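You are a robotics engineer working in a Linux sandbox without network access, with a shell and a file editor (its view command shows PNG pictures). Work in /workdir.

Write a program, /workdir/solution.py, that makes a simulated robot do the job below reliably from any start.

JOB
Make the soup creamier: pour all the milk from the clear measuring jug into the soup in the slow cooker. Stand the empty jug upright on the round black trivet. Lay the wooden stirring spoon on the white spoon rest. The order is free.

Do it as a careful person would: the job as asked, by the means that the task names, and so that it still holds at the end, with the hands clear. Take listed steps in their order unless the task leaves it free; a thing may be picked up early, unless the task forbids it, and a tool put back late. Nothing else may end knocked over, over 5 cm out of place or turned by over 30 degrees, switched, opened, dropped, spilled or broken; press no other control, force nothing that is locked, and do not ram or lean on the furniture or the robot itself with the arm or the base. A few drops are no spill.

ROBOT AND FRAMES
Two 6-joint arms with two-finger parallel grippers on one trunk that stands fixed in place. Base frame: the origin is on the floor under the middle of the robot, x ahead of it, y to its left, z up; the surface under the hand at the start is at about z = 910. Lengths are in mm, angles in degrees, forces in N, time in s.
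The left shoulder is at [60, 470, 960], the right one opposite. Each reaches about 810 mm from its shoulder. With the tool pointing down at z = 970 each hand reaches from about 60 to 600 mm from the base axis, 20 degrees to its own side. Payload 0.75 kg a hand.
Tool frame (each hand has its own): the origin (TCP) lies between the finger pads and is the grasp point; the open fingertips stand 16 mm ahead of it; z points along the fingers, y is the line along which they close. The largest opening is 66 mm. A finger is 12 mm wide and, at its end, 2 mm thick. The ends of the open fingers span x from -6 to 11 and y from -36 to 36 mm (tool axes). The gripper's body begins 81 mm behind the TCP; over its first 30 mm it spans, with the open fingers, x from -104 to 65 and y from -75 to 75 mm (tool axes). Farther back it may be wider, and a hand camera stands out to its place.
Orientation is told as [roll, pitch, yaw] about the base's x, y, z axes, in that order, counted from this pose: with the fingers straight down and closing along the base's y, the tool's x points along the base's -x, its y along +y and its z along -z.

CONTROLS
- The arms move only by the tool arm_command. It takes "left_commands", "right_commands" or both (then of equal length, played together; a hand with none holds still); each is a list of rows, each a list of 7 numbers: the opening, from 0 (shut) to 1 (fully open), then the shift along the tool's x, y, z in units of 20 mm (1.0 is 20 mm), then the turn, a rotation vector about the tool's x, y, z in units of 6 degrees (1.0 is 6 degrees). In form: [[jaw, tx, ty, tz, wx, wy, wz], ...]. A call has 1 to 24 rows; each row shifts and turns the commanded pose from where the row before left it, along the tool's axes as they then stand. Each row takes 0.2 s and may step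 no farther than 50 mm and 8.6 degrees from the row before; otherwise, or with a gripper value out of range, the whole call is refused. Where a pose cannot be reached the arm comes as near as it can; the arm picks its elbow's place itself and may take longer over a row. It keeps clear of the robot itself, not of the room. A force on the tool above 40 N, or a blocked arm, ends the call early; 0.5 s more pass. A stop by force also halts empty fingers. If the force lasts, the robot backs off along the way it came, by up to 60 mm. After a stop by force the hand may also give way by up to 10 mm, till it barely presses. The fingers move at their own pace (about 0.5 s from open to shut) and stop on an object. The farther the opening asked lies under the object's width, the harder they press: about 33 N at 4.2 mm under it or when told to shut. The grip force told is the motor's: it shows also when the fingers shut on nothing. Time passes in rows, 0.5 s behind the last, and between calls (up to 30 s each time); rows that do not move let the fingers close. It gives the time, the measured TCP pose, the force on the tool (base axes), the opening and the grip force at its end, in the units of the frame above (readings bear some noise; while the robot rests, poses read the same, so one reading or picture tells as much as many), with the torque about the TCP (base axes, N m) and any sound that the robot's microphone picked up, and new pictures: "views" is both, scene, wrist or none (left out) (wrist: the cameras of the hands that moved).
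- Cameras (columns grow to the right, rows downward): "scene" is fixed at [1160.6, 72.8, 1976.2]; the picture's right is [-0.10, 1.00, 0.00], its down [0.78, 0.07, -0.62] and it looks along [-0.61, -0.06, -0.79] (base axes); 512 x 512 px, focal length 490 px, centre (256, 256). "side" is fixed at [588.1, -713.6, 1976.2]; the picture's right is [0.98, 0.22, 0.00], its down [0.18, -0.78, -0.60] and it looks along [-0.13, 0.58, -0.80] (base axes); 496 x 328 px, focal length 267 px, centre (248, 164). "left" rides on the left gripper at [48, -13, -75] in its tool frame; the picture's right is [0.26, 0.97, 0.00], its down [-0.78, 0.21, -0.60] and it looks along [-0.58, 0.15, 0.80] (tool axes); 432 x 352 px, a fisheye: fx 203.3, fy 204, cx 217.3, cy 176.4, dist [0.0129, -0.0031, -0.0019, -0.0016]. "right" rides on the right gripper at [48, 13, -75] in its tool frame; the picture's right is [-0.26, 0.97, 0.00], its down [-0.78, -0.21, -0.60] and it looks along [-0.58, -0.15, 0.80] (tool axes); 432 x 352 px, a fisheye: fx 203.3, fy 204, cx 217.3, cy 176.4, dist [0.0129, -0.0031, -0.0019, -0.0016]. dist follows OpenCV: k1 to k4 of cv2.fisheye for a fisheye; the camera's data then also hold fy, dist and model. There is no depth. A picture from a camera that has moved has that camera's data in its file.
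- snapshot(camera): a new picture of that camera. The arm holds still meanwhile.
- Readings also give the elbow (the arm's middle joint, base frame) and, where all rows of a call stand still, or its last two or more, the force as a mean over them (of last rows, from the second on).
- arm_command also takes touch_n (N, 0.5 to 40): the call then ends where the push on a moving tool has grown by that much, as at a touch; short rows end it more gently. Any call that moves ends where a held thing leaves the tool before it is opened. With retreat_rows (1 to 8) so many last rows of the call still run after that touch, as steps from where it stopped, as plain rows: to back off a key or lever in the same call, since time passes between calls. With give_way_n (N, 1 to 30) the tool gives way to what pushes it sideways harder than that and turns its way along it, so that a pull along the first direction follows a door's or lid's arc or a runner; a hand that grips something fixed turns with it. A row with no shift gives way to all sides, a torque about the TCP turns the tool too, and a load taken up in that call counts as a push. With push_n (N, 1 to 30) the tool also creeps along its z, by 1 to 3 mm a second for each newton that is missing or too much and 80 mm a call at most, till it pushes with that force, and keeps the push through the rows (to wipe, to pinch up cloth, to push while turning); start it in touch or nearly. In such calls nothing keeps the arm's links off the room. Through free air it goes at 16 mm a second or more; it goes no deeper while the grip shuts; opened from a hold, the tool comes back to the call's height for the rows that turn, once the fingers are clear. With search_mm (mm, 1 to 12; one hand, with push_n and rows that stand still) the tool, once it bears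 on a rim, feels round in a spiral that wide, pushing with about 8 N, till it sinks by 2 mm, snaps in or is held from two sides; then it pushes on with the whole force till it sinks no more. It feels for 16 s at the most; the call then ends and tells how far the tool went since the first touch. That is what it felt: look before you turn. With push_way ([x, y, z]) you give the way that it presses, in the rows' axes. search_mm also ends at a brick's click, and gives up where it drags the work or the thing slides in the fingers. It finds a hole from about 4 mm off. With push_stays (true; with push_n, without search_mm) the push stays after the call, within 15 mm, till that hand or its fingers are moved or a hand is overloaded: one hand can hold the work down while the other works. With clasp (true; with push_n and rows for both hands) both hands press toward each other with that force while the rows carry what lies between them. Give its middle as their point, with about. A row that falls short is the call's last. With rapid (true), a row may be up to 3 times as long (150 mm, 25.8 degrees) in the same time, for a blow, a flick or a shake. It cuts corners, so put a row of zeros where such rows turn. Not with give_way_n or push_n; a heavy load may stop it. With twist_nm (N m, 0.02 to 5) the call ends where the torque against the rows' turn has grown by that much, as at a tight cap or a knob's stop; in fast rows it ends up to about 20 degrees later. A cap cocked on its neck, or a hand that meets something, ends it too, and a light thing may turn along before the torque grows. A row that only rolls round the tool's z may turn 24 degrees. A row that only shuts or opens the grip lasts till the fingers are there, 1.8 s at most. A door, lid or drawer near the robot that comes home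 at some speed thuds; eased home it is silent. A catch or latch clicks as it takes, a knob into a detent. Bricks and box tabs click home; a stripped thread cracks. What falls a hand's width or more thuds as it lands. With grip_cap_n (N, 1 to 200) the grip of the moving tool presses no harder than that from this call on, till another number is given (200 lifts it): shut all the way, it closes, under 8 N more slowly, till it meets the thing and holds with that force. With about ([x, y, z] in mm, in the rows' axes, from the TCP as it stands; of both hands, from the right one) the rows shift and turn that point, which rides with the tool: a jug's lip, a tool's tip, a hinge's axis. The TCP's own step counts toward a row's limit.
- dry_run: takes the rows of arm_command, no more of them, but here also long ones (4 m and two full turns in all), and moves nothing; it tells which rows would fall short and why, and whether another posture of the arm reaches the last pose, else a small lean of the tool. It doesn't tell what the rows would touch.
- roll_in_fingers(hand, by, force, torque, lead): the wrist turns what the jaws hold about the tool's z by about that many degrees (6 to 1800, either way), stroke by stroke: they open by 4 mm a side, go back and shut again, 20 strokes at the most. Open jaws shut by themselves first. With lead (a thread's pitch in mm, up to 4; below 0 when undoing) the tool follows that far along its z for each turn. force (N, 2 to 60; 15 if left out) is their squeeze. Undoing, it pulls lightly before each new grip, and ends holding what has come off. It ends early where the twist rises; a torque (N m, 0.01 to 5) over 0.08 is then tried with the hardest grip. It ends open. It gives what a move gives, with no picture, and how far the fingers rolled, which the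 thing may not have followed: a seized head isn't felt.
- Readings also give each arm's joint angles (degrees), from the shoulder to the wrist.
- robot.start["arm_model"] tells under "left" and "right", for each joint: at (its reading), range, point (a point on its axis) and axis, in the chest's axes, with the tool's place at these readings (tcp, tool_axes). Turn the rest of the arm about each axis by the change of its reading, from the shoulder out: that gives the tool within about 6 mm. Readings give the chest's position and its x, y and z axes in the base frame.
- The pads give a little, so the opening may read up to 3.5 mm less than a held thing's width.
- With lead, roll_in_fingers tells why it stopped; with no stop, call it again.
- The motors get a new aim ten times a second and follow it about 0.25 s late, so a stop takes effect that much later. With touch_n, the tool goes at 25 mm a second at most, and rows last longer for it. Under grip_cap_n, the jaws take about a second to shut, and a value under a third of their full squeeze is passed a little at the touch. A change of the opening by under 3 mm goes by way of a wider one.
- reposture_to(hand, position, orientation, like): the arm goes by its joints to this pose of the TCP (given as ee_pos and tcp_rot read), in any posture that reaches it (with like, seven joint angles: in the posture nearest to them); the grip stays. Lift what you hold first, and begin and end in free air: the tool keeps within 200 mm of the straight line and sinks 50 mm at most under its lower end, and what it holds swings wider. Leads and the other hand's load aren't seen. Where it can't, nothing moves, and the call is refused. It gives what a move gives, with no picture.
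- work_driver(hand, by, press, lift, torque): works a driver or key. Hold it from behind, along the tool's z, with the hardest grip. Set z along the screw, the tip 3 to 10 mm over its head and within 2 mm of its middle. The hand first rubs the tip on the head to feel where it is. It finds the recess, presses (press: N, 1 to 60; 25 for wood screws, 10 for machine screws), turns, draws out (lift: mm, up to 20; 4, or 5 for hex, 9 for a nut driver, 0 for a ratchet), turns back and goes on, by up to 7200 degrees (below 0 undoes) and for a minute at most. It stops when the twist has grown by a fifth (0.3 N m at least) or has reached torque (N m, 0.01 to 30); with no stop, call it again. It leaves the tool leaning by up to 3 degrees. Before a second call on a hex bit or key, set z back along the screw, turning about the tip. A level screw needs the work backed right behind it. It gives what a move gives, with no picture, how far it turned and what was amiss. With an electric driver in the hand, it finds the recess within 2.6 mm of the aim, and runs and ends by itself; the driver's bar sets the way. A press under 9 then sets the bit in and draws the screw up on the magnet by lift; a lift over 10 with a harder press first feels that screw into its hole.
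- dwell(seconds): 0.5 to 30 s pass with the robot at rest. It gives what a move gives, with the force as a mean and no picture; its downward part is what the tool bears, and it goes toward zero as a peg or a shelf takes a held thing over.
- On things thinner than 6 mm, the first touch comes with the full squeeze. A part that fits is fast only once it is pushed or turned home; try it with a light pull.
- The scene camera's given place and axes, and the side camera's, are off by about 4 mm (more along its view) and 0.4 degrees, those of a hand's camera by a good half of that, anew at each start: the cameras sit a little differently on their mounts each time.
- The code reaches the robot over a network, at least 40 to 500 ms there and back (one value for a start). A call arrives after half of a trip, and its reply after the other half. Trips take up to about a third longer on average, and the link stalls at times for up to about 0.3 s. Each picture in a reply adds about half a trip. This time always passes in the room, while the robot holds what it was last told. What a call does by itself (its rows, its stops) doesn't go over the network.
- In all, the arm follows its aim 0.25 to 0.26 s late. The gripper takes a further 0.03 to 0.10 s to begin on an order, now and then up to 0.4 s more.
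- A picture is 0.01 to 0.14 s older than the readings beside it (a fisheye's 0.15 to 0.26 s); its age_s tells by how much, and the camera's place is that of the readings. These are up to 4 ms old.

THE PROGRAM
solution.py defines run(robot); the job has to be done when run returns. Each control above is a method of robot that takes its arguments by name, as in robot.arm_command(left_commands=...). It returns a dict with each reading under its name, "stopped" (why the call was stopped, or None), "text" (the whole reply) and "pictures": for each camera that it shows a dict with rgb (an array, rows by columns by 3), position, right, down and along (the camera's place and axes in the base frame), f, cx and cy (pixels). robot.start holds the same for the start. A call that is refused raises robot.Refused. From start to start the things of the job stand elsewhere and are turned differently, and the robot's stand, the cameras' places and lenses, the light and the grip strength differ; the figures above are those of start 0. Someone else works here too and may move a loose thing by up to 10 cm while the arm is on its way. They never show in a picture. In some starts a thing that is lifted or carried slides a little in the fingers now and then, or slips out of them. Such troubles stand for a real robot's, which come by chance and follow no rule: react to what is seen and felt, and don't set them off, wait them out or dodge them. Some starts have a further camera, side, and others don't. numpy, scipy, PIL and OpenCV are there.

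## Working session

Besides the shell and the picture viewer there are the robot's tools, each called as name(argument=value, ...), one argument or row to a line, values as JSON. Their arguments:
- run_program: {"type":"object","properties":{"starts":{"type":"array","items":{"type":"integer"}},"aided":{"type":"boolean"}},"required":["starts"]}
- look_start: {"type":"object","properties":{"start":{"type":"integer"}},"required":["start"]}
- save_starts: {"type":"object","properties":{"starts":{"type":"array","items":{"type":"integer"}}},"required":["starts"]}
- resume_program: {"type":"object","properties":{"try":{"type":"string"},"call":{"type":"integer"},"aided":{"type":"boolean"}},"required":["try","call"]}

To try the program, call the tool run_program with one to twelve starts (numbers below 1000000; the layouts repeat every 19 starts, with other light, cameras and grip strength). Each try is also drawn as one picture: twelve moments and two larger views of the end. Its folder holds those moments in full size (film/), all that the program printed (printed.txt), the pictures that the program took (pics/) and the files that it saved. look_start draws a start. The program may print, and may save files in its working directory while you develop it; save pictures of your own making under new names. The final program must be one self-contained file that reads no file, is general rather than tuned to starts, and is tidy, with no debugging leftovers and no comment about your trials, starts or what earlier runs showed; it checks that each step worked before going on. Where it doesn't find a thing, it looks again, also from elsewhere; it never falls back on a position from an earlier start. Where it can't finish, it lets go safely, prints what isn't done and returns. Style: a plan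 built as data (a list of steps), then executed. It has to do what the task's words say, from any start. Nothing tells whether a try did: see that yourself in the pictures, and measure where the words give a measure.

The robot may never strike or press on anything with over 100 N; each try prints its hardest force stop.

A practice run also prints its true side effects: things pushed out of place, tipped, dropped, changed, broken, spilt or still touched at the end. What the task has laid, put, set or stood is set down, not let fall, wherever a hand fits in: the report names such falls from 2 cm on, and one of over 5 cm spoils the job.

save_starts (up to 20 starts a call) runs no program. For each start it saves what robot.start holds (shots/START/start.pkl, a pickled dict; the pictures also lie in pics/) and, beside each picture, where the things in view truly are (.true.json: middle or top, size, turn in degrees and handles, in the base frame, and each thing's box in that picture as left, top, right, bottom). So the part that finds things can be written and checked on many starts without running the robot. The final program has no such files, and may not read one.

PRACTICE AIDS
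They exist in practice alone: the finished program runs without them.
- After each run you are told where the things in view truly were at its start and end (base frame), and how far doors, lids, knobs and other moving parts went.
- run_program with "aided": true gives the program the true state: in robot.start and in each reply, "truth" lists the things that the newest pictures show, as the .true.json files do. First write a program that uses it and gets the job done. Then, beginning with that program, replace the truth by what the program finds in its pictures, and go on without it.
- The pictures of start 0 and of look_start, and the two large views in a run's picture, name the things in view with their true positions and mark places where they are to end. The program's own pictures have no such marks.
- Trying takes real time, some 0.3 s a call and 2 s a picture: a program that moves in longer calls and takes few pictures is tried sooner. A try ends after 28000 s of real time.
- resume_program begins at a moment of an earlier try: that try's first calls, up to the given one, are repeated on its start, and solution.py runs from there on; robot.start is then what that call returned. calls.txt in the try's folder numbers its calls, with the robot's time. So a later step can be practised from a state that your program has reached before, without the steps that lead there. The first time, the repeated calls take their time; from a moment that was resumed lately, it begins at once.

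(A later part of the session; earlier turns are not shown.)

View /workdir/dev/m0.png

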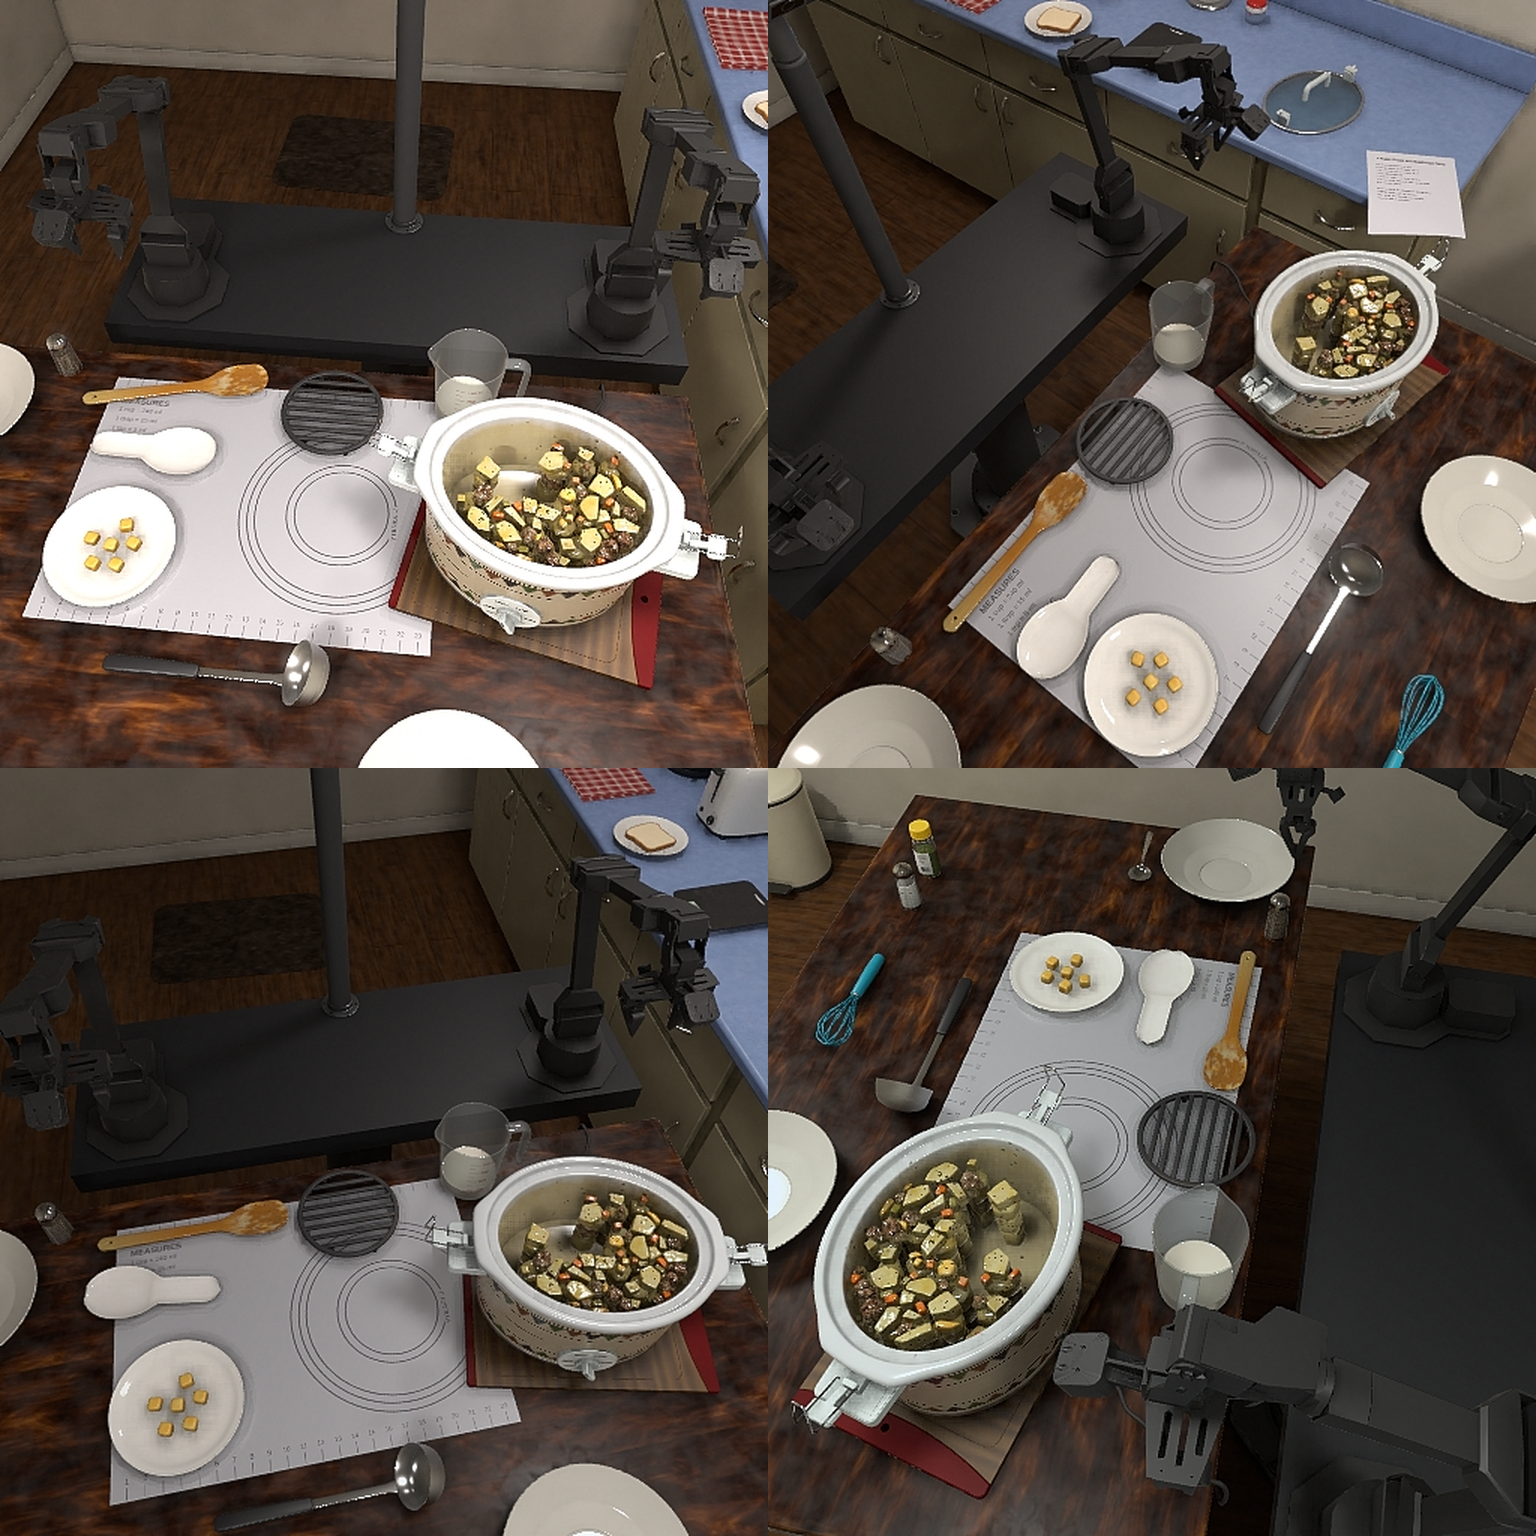

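View /workdir/dev/m4.png

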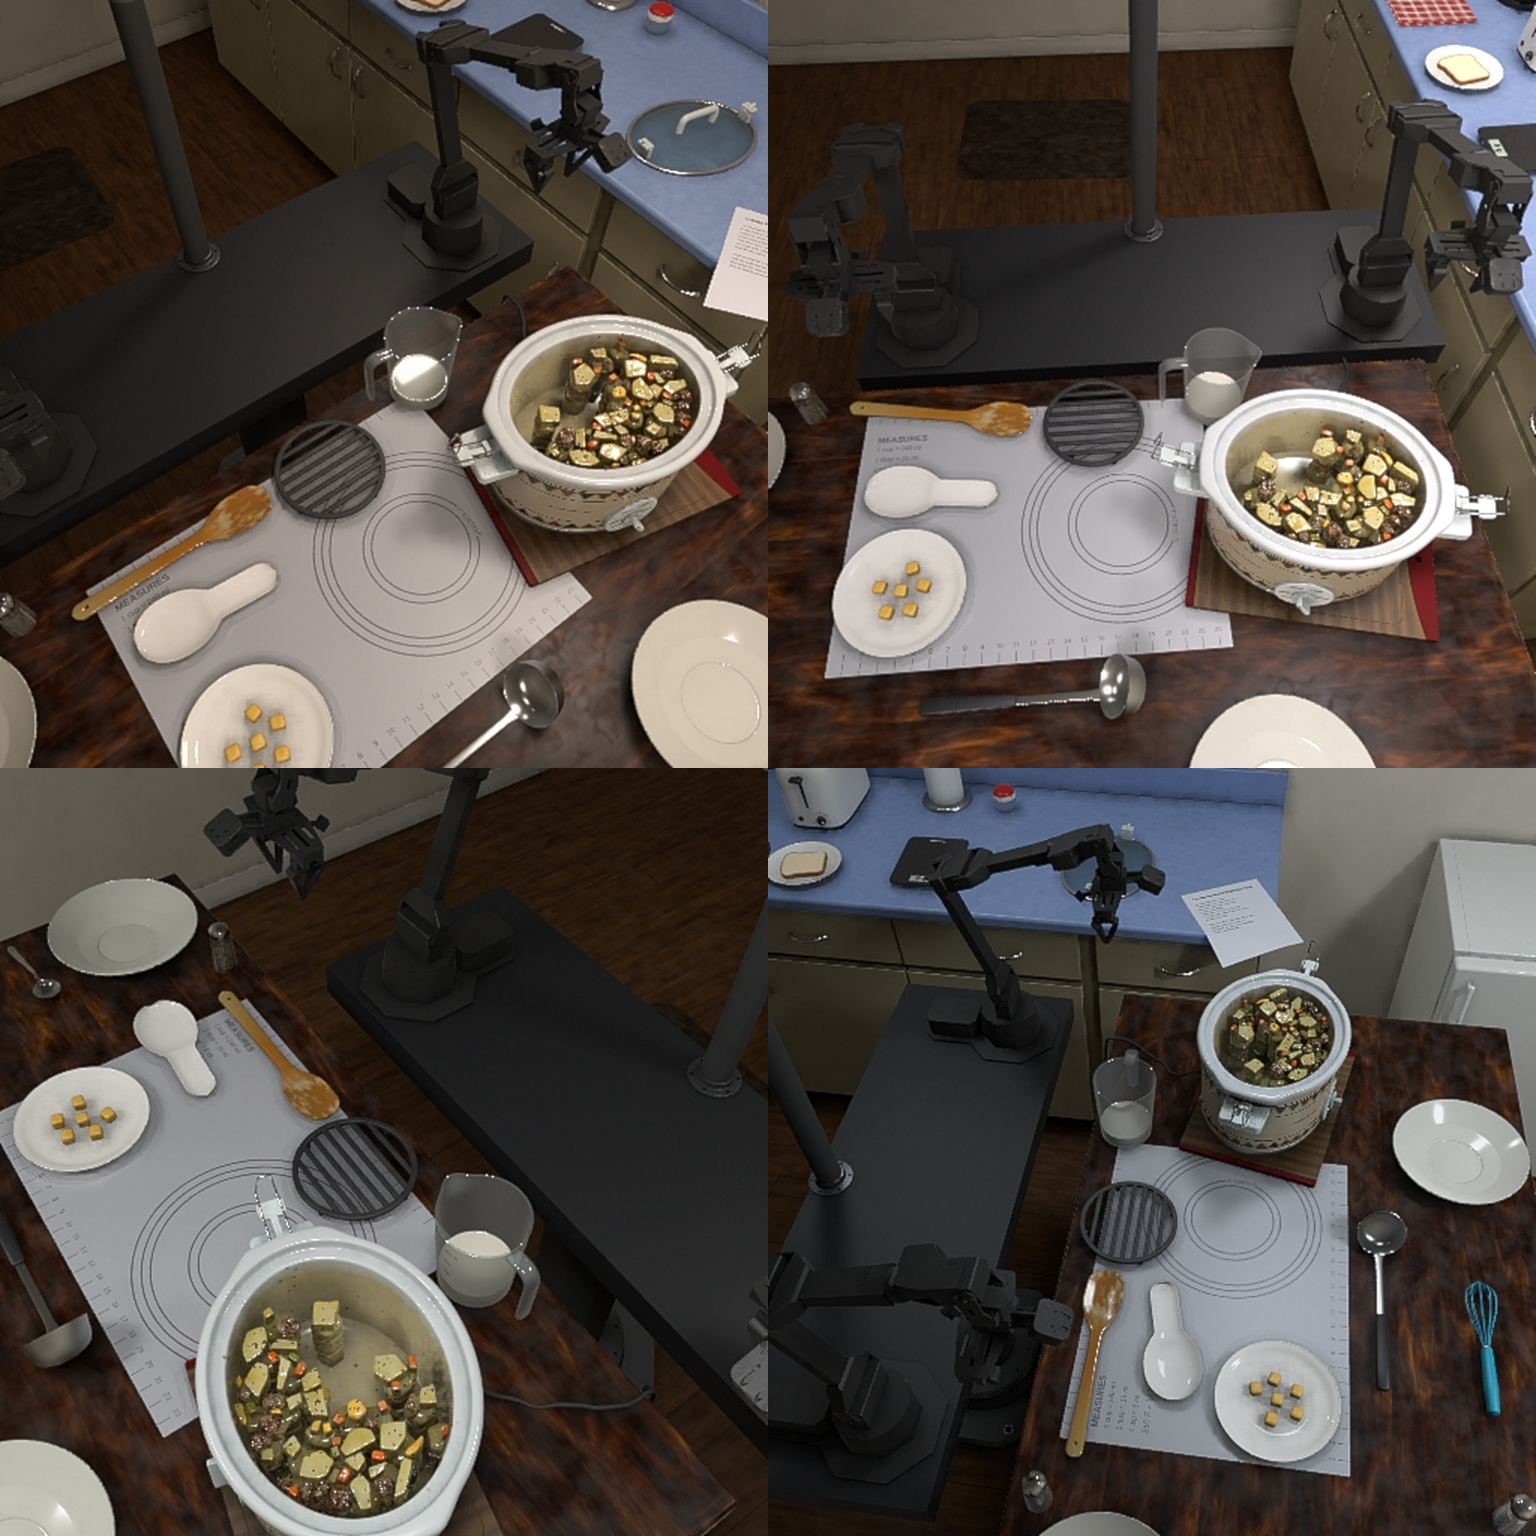

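View /workdir/dev/m8.png

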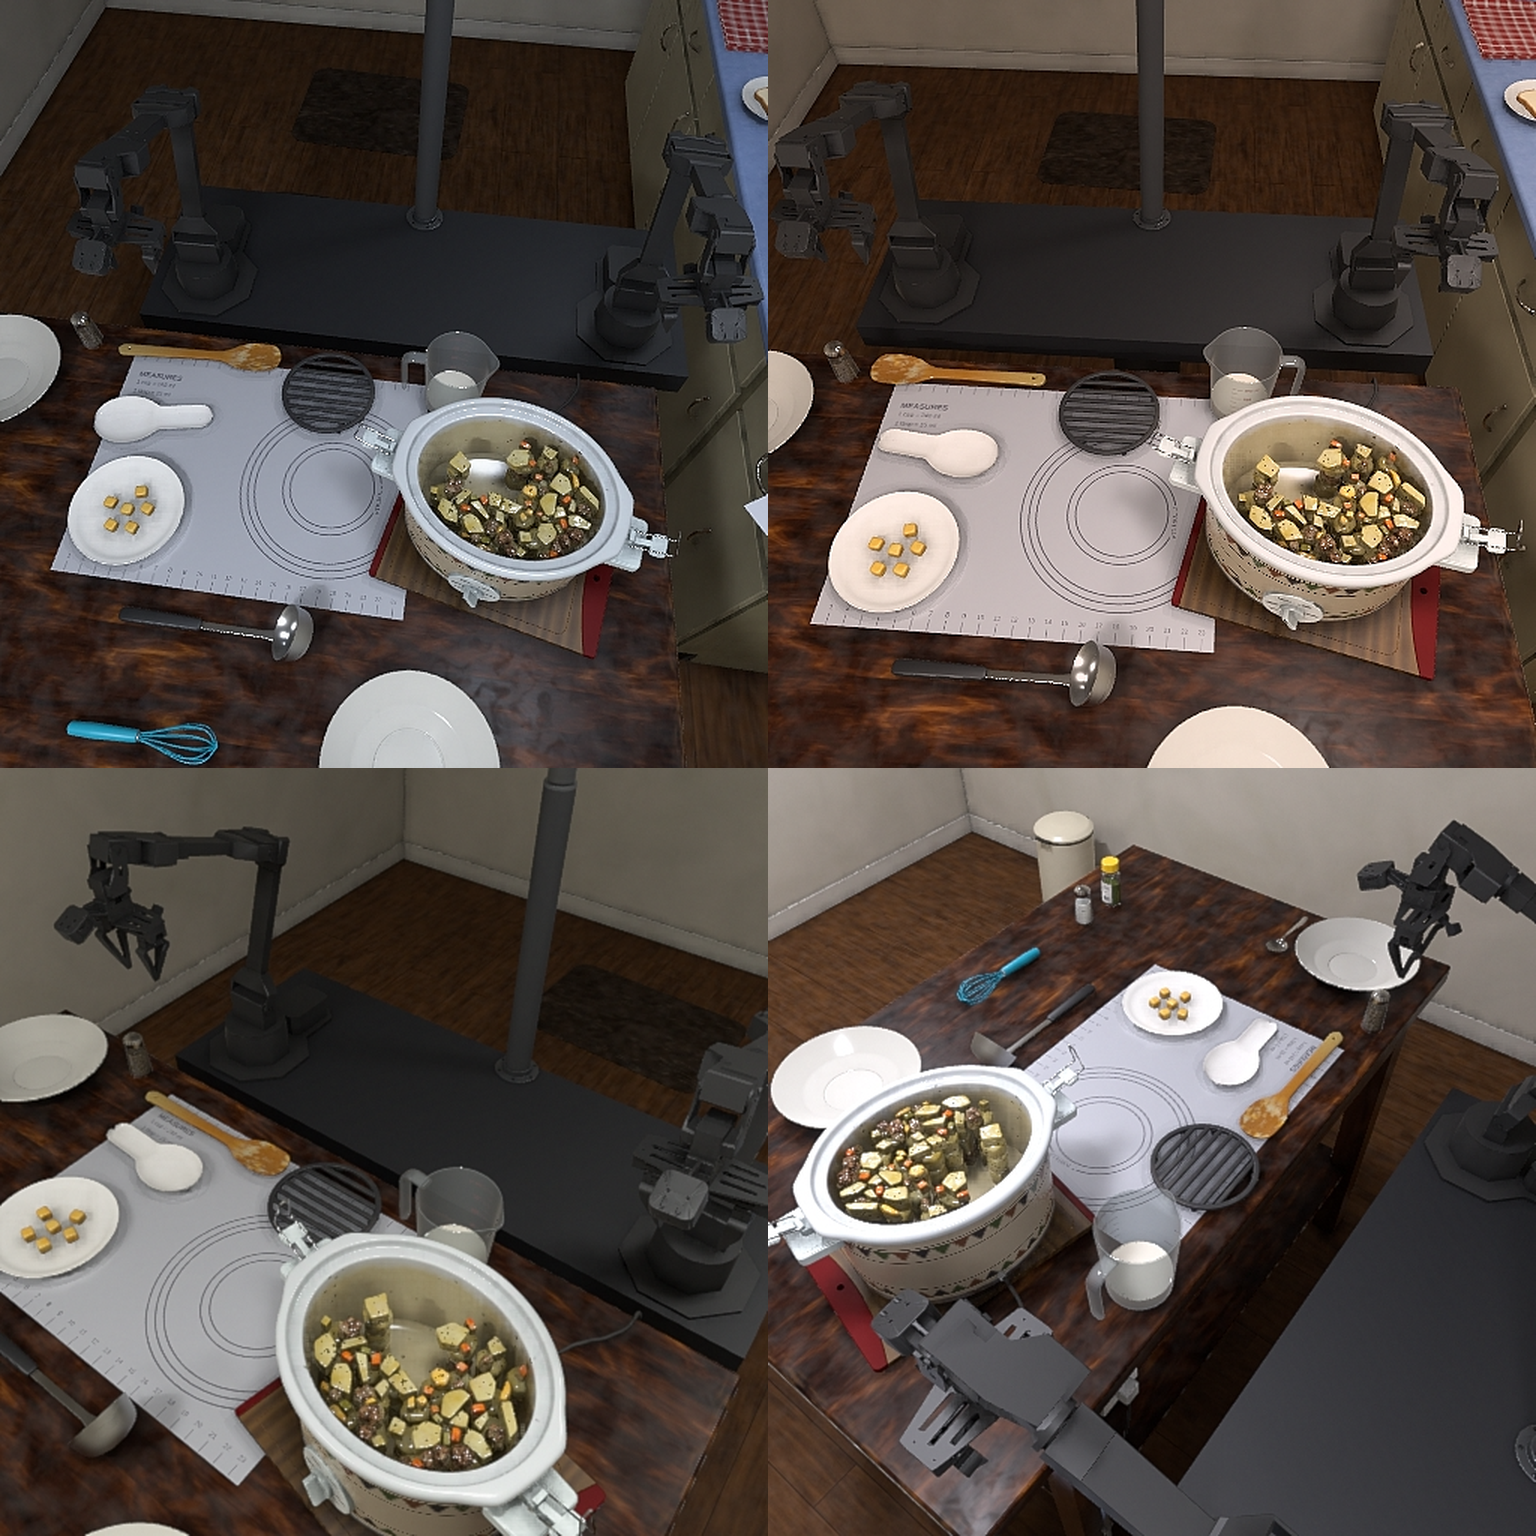

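View /workdir/dev/m12.png

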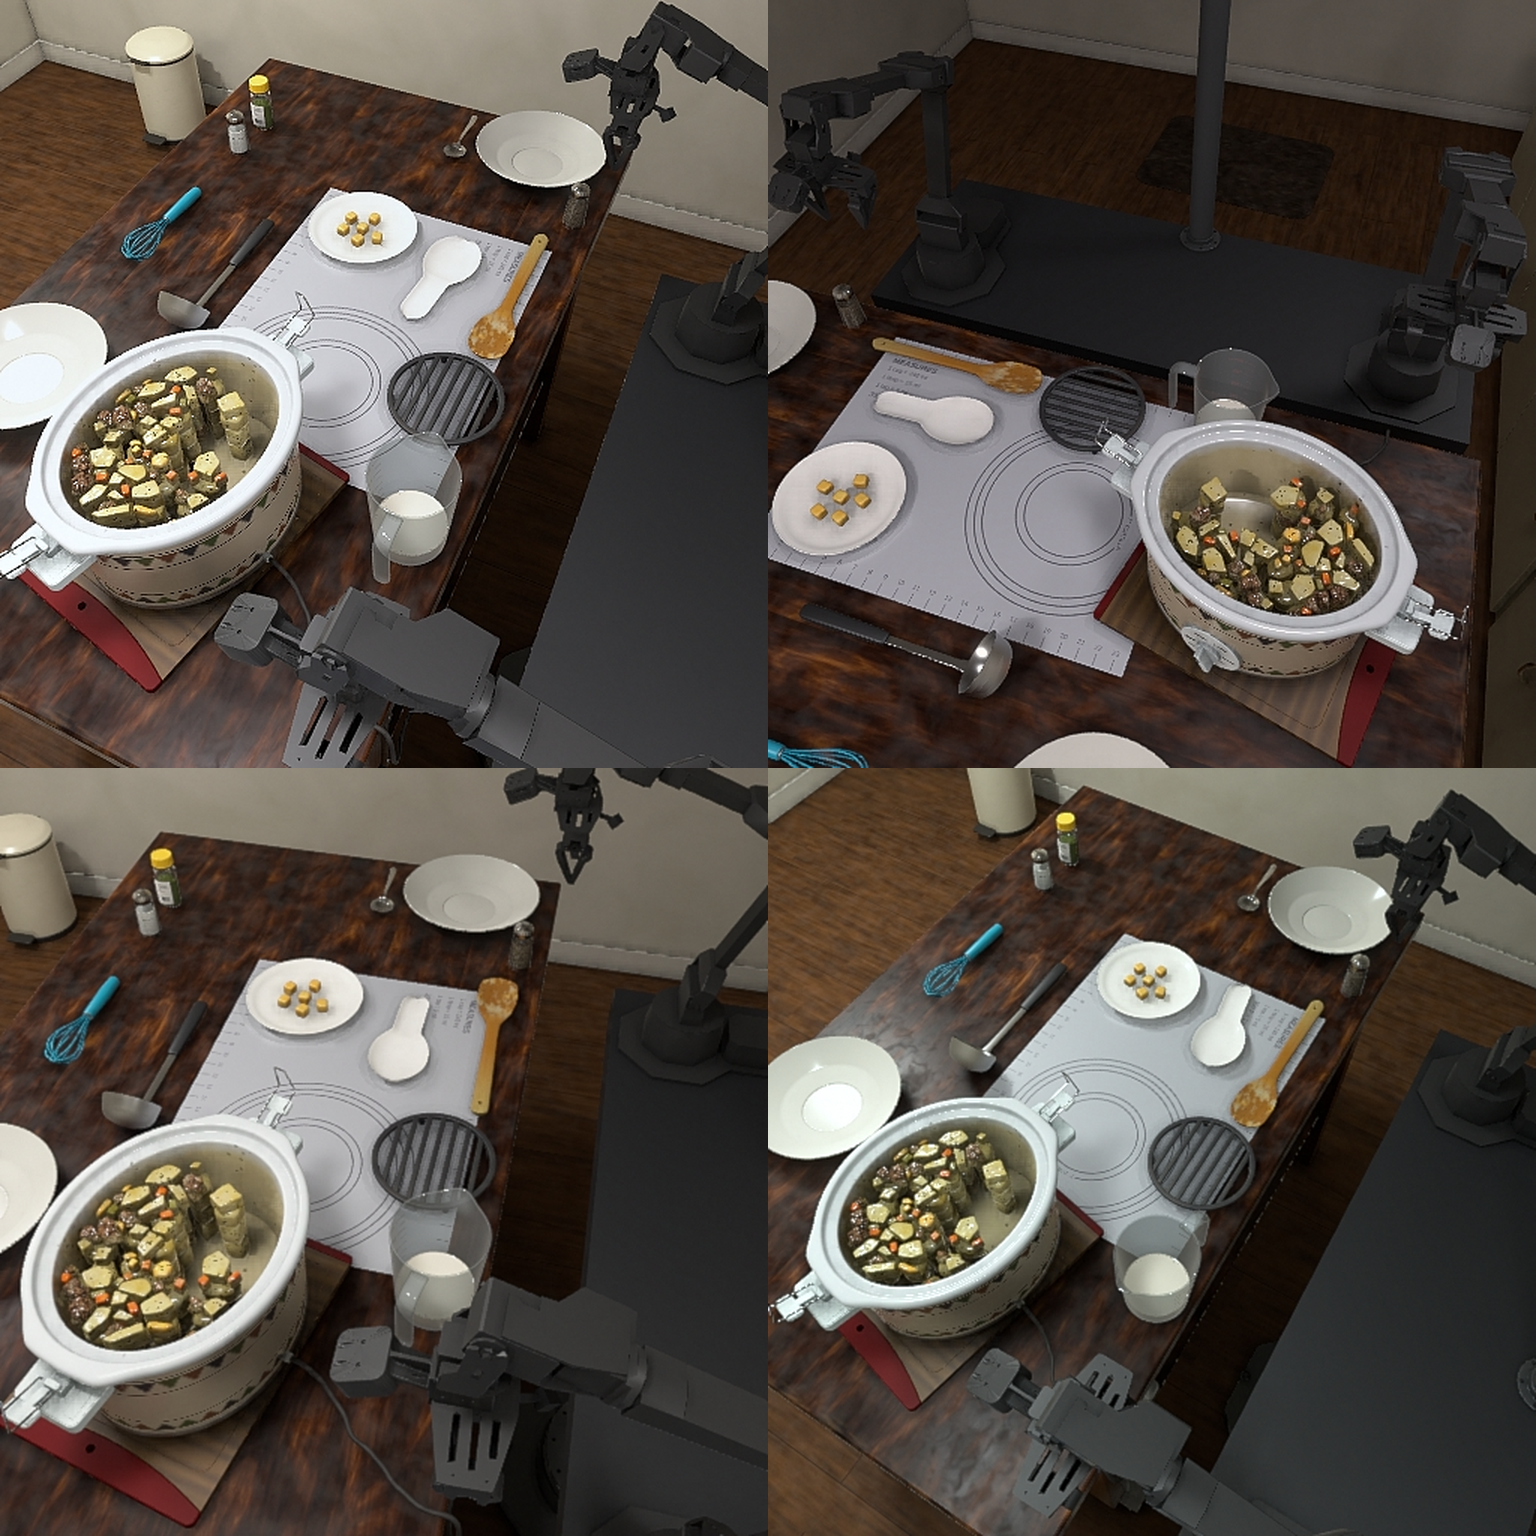

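View /workdir/dev/m16.png

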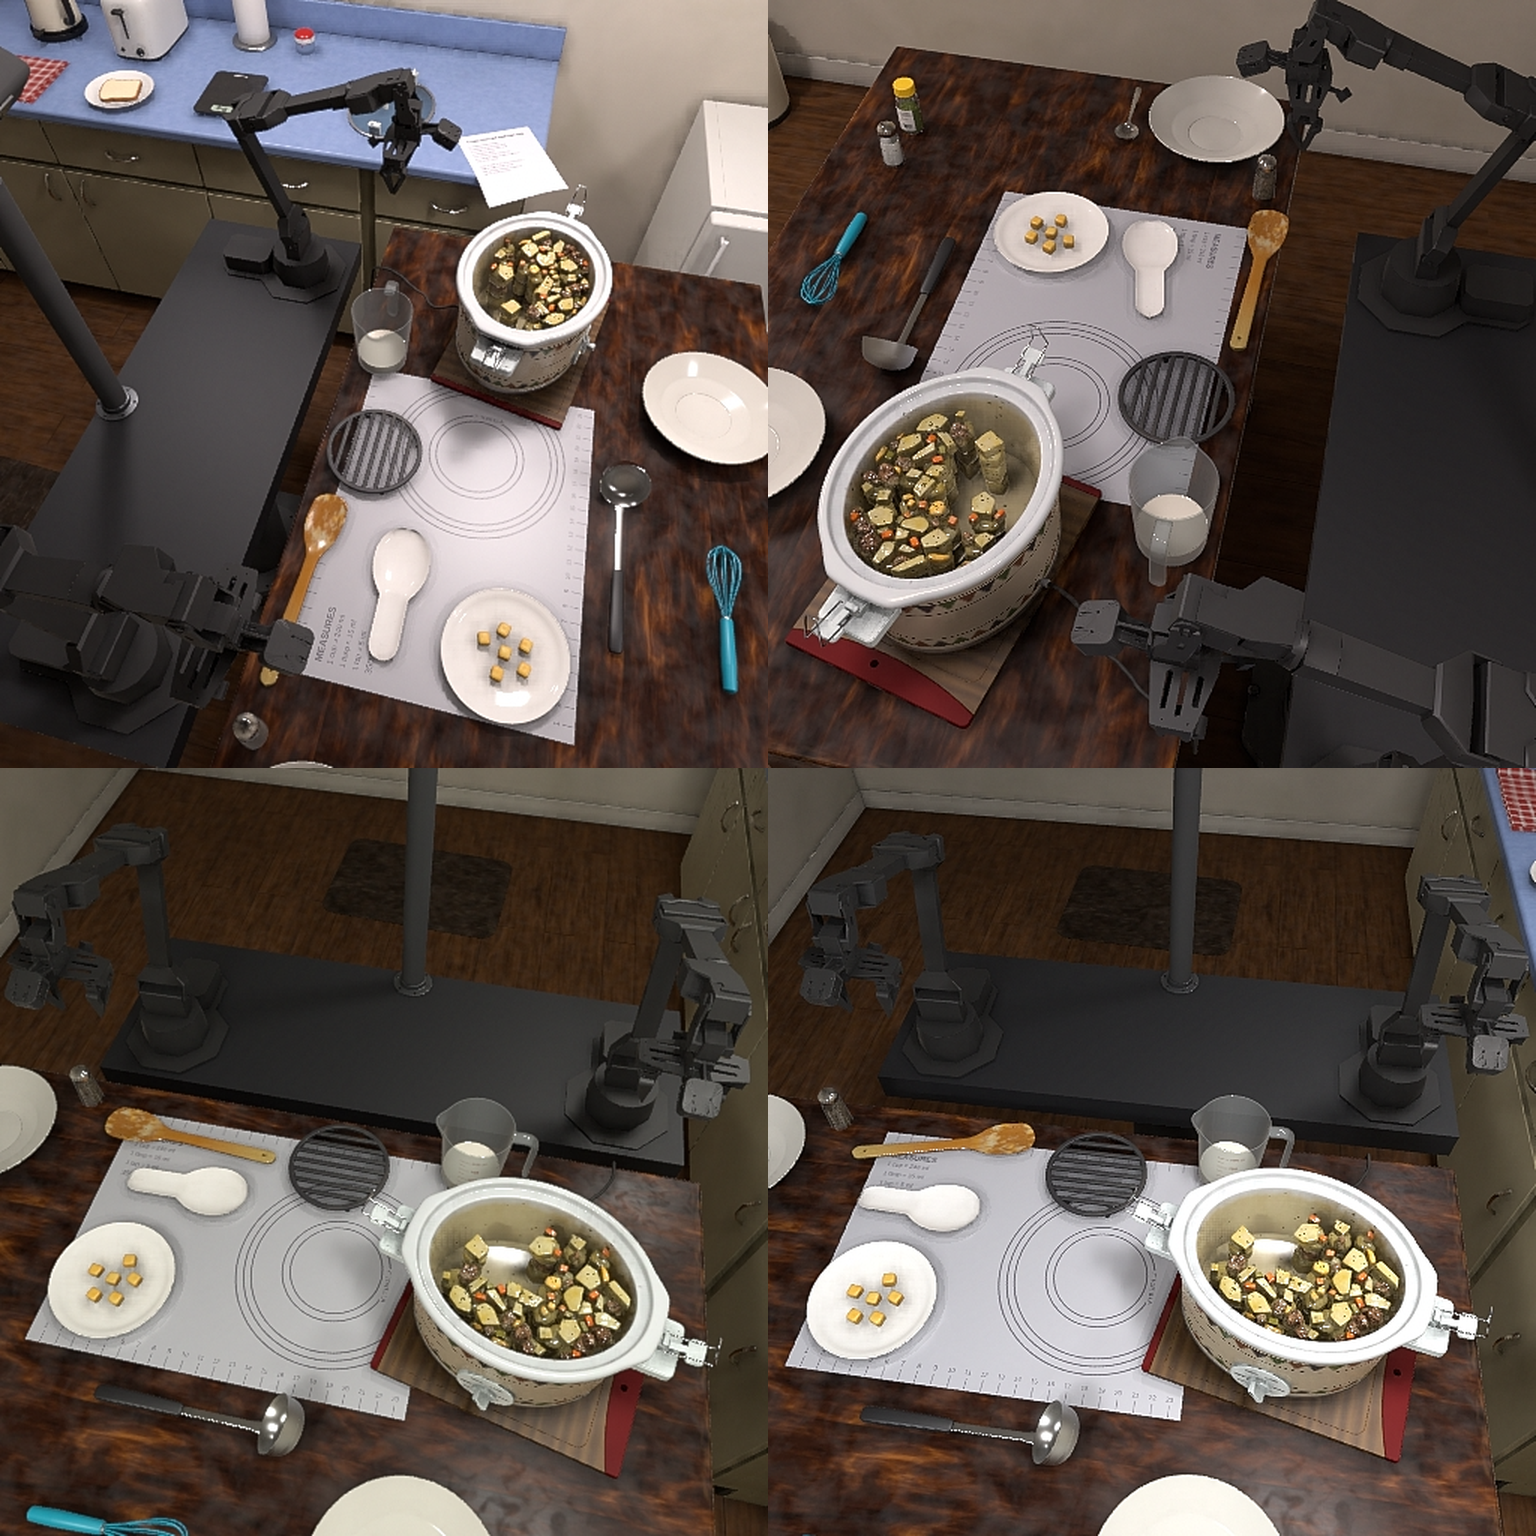

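```bash
cd /workdir; cat > dev/crop.py <<'E'
import json,pickle,sys,numpy as np
from PIL import Image
name=sys.argv[1]
W=Image.new('RGB',(1500,1200))
for s in range(20):
    d=pickle.load(open(f'shots/{s}/start.pkl','rb'))
    t=json.load(open(f'shots/{s}/pics/000_scene.true.json'))
    b=[o for o in t['things'] if o['name']==name][0]['box']
    cx,cy=(b[0]+b[2])/2,(b[1]+b[3])/2; r=max(b[2]-b[0],b[3]-b[1])/2+6
    W.paste(Image.fromarray(d['pictures']['scene']['rgb']).crop((int(cx-r),int(cy-r),int(cx+r),int(cy+r))).resize((300,300),Image.BICUBIC),((s%5)*300,(s//5)*300))
W.save('dev/c.png')
E
python3 dev/crop.py "measuring jug"
```

```text
(no output)
```

View /workdir/dev/c.png

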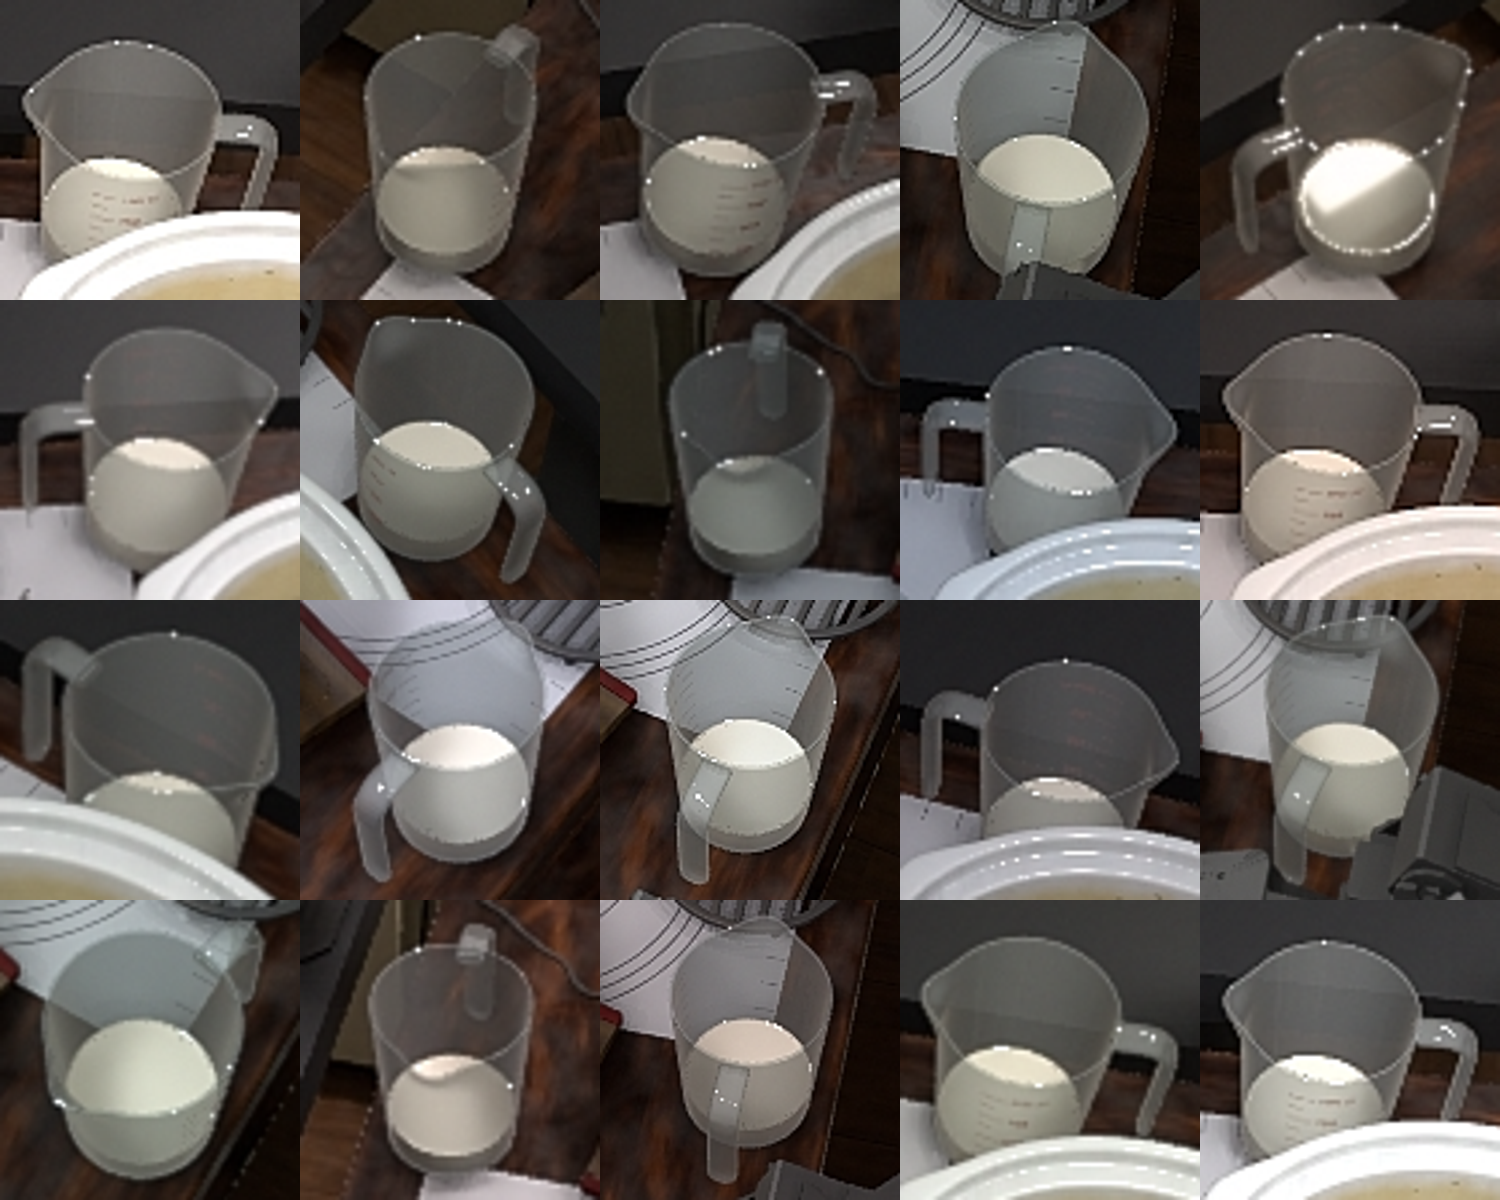

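```bash
cd /workdir; cat > dev/lib.py <<'E'
import json,pickle,numpy as np,cv2
from PIL import Image
from scipy.spatial.transform import Rotation as Rot
def load(s): return pickle.load(open(f'/workdir/shots/{s}/start.pkl','rb'))
def truth(s,cam='scene'):
    t=json.load(open(f'/workdir/shots/{s}/pics/000_{cam}.true.json'))
    return {o['name']:o for o in t['things']}
def loadpic(path):
    p=json.load(open(path[:-4]+'.json')); p['rgb']=np.array(Image.open(path).convert('RGB')); return p
def proj(p,X):
    R=np.array([p['right'],p['down'],p['along']],float)
    c=(np.asarray(X,float)-np.array(p['position']))@R.T
    if p.get('model')=='fisheye':
        r=np.hypot(c[...,0],c[...,1])+1e-9; th=np.arctan2(r,c[...,2]); k=p['dist']; t2=np.minimum(th,1.5)**2
        d=th*(1+t2*(k[0]+t2*(k[1]+t2*(k[2]+t2*k[3]))))
        return np.stack([p['cx']+p['f']*d*c[...,0]/r,p['cy']+p['fy']*d*c[...,1]/r],-1)
    return np.stack([p['cx']+p['f']*c[...,0]/c[...,2],p['cy']+p['f']*c[...,1]/c[...,2]],-1)
def ortho(p,z,x0=200,x1=900,y0=-700,y1=550,res=1.0):
    xs=np.arange(x1,x0,-res); ys=np.arange(y1,y0,-res)
    X,Y=np.meshgrid(xs,ys,indexing='ij')
    uv=proj(p,np.stack([X,Y,np.full_like(X,z,dtype=float)],-1)).astype(np.float32)
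    return cv2.remap(p['rgb'],uv[...,0],uv[...,1],cv2.INTER_CUBIC)
E
cat > dev/t1.py <<'E'
from lib import *
rows=[]
for s in (0,7):
    d=load(s)['pictures']
    rows.append(np.vstack([np.hstack([ortho(d['scene'],910,res=1.6),ortho(d['side'],910,res=1.6)]),np.hstack([ortho(d['left'],910,res=1.6),ortho(d['right'],910,res=1.6)])]))
Image.fromarray(np.vstack(rows)).save('c.png')
E
cd dev; python3 t1.py; for s in 0 1 2 3; do cat ../shots/$s/pics/000_side.json; echo; done
```

```text
{"position": [588.1, -713.6, 1976.2], "right": [0.9755, 0.22, 0.0], "down": [0.1761, -0.7806, -0.5997], "along": [-0.1319, 0.585, -0.8002], "f": 266.6, "cx": 248.0, "cy": 164.0, "age_s": 0.074}
{"position": [111.8, 644.0, 1891.3], "right": [-0.823, -0.5681, 0.0], "down": [-0.426, 0.6172, -0.6615], "along": [0.3758, -0.5444, -0.75], "f": 427.3, "cx": 248.0, "cy": 164.0, "age_s": 0.025}
{"position": [862.6, 554.6, 1961.0], "right": [-0.7778, 0.6285, 0.0], "down": [0.4945, 0.612, -0.6172], "along": [-0.3879, -0.48, -0.7868], "f": 430.5, "cx": 248.0, "cy": 164.0, "age_s": 0.103}
{"position": [1112.7, 156.0, 1946.3], "right": [-0.1401, 0.9901, 0.0], "down": [0.7662, 0.1084, -0.6334], "along": [-0.6272, -0.0888, -0.7738], "f": 432.3, "cx": 248.0, "cy": 164.0, "age_s": 0.038}
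```

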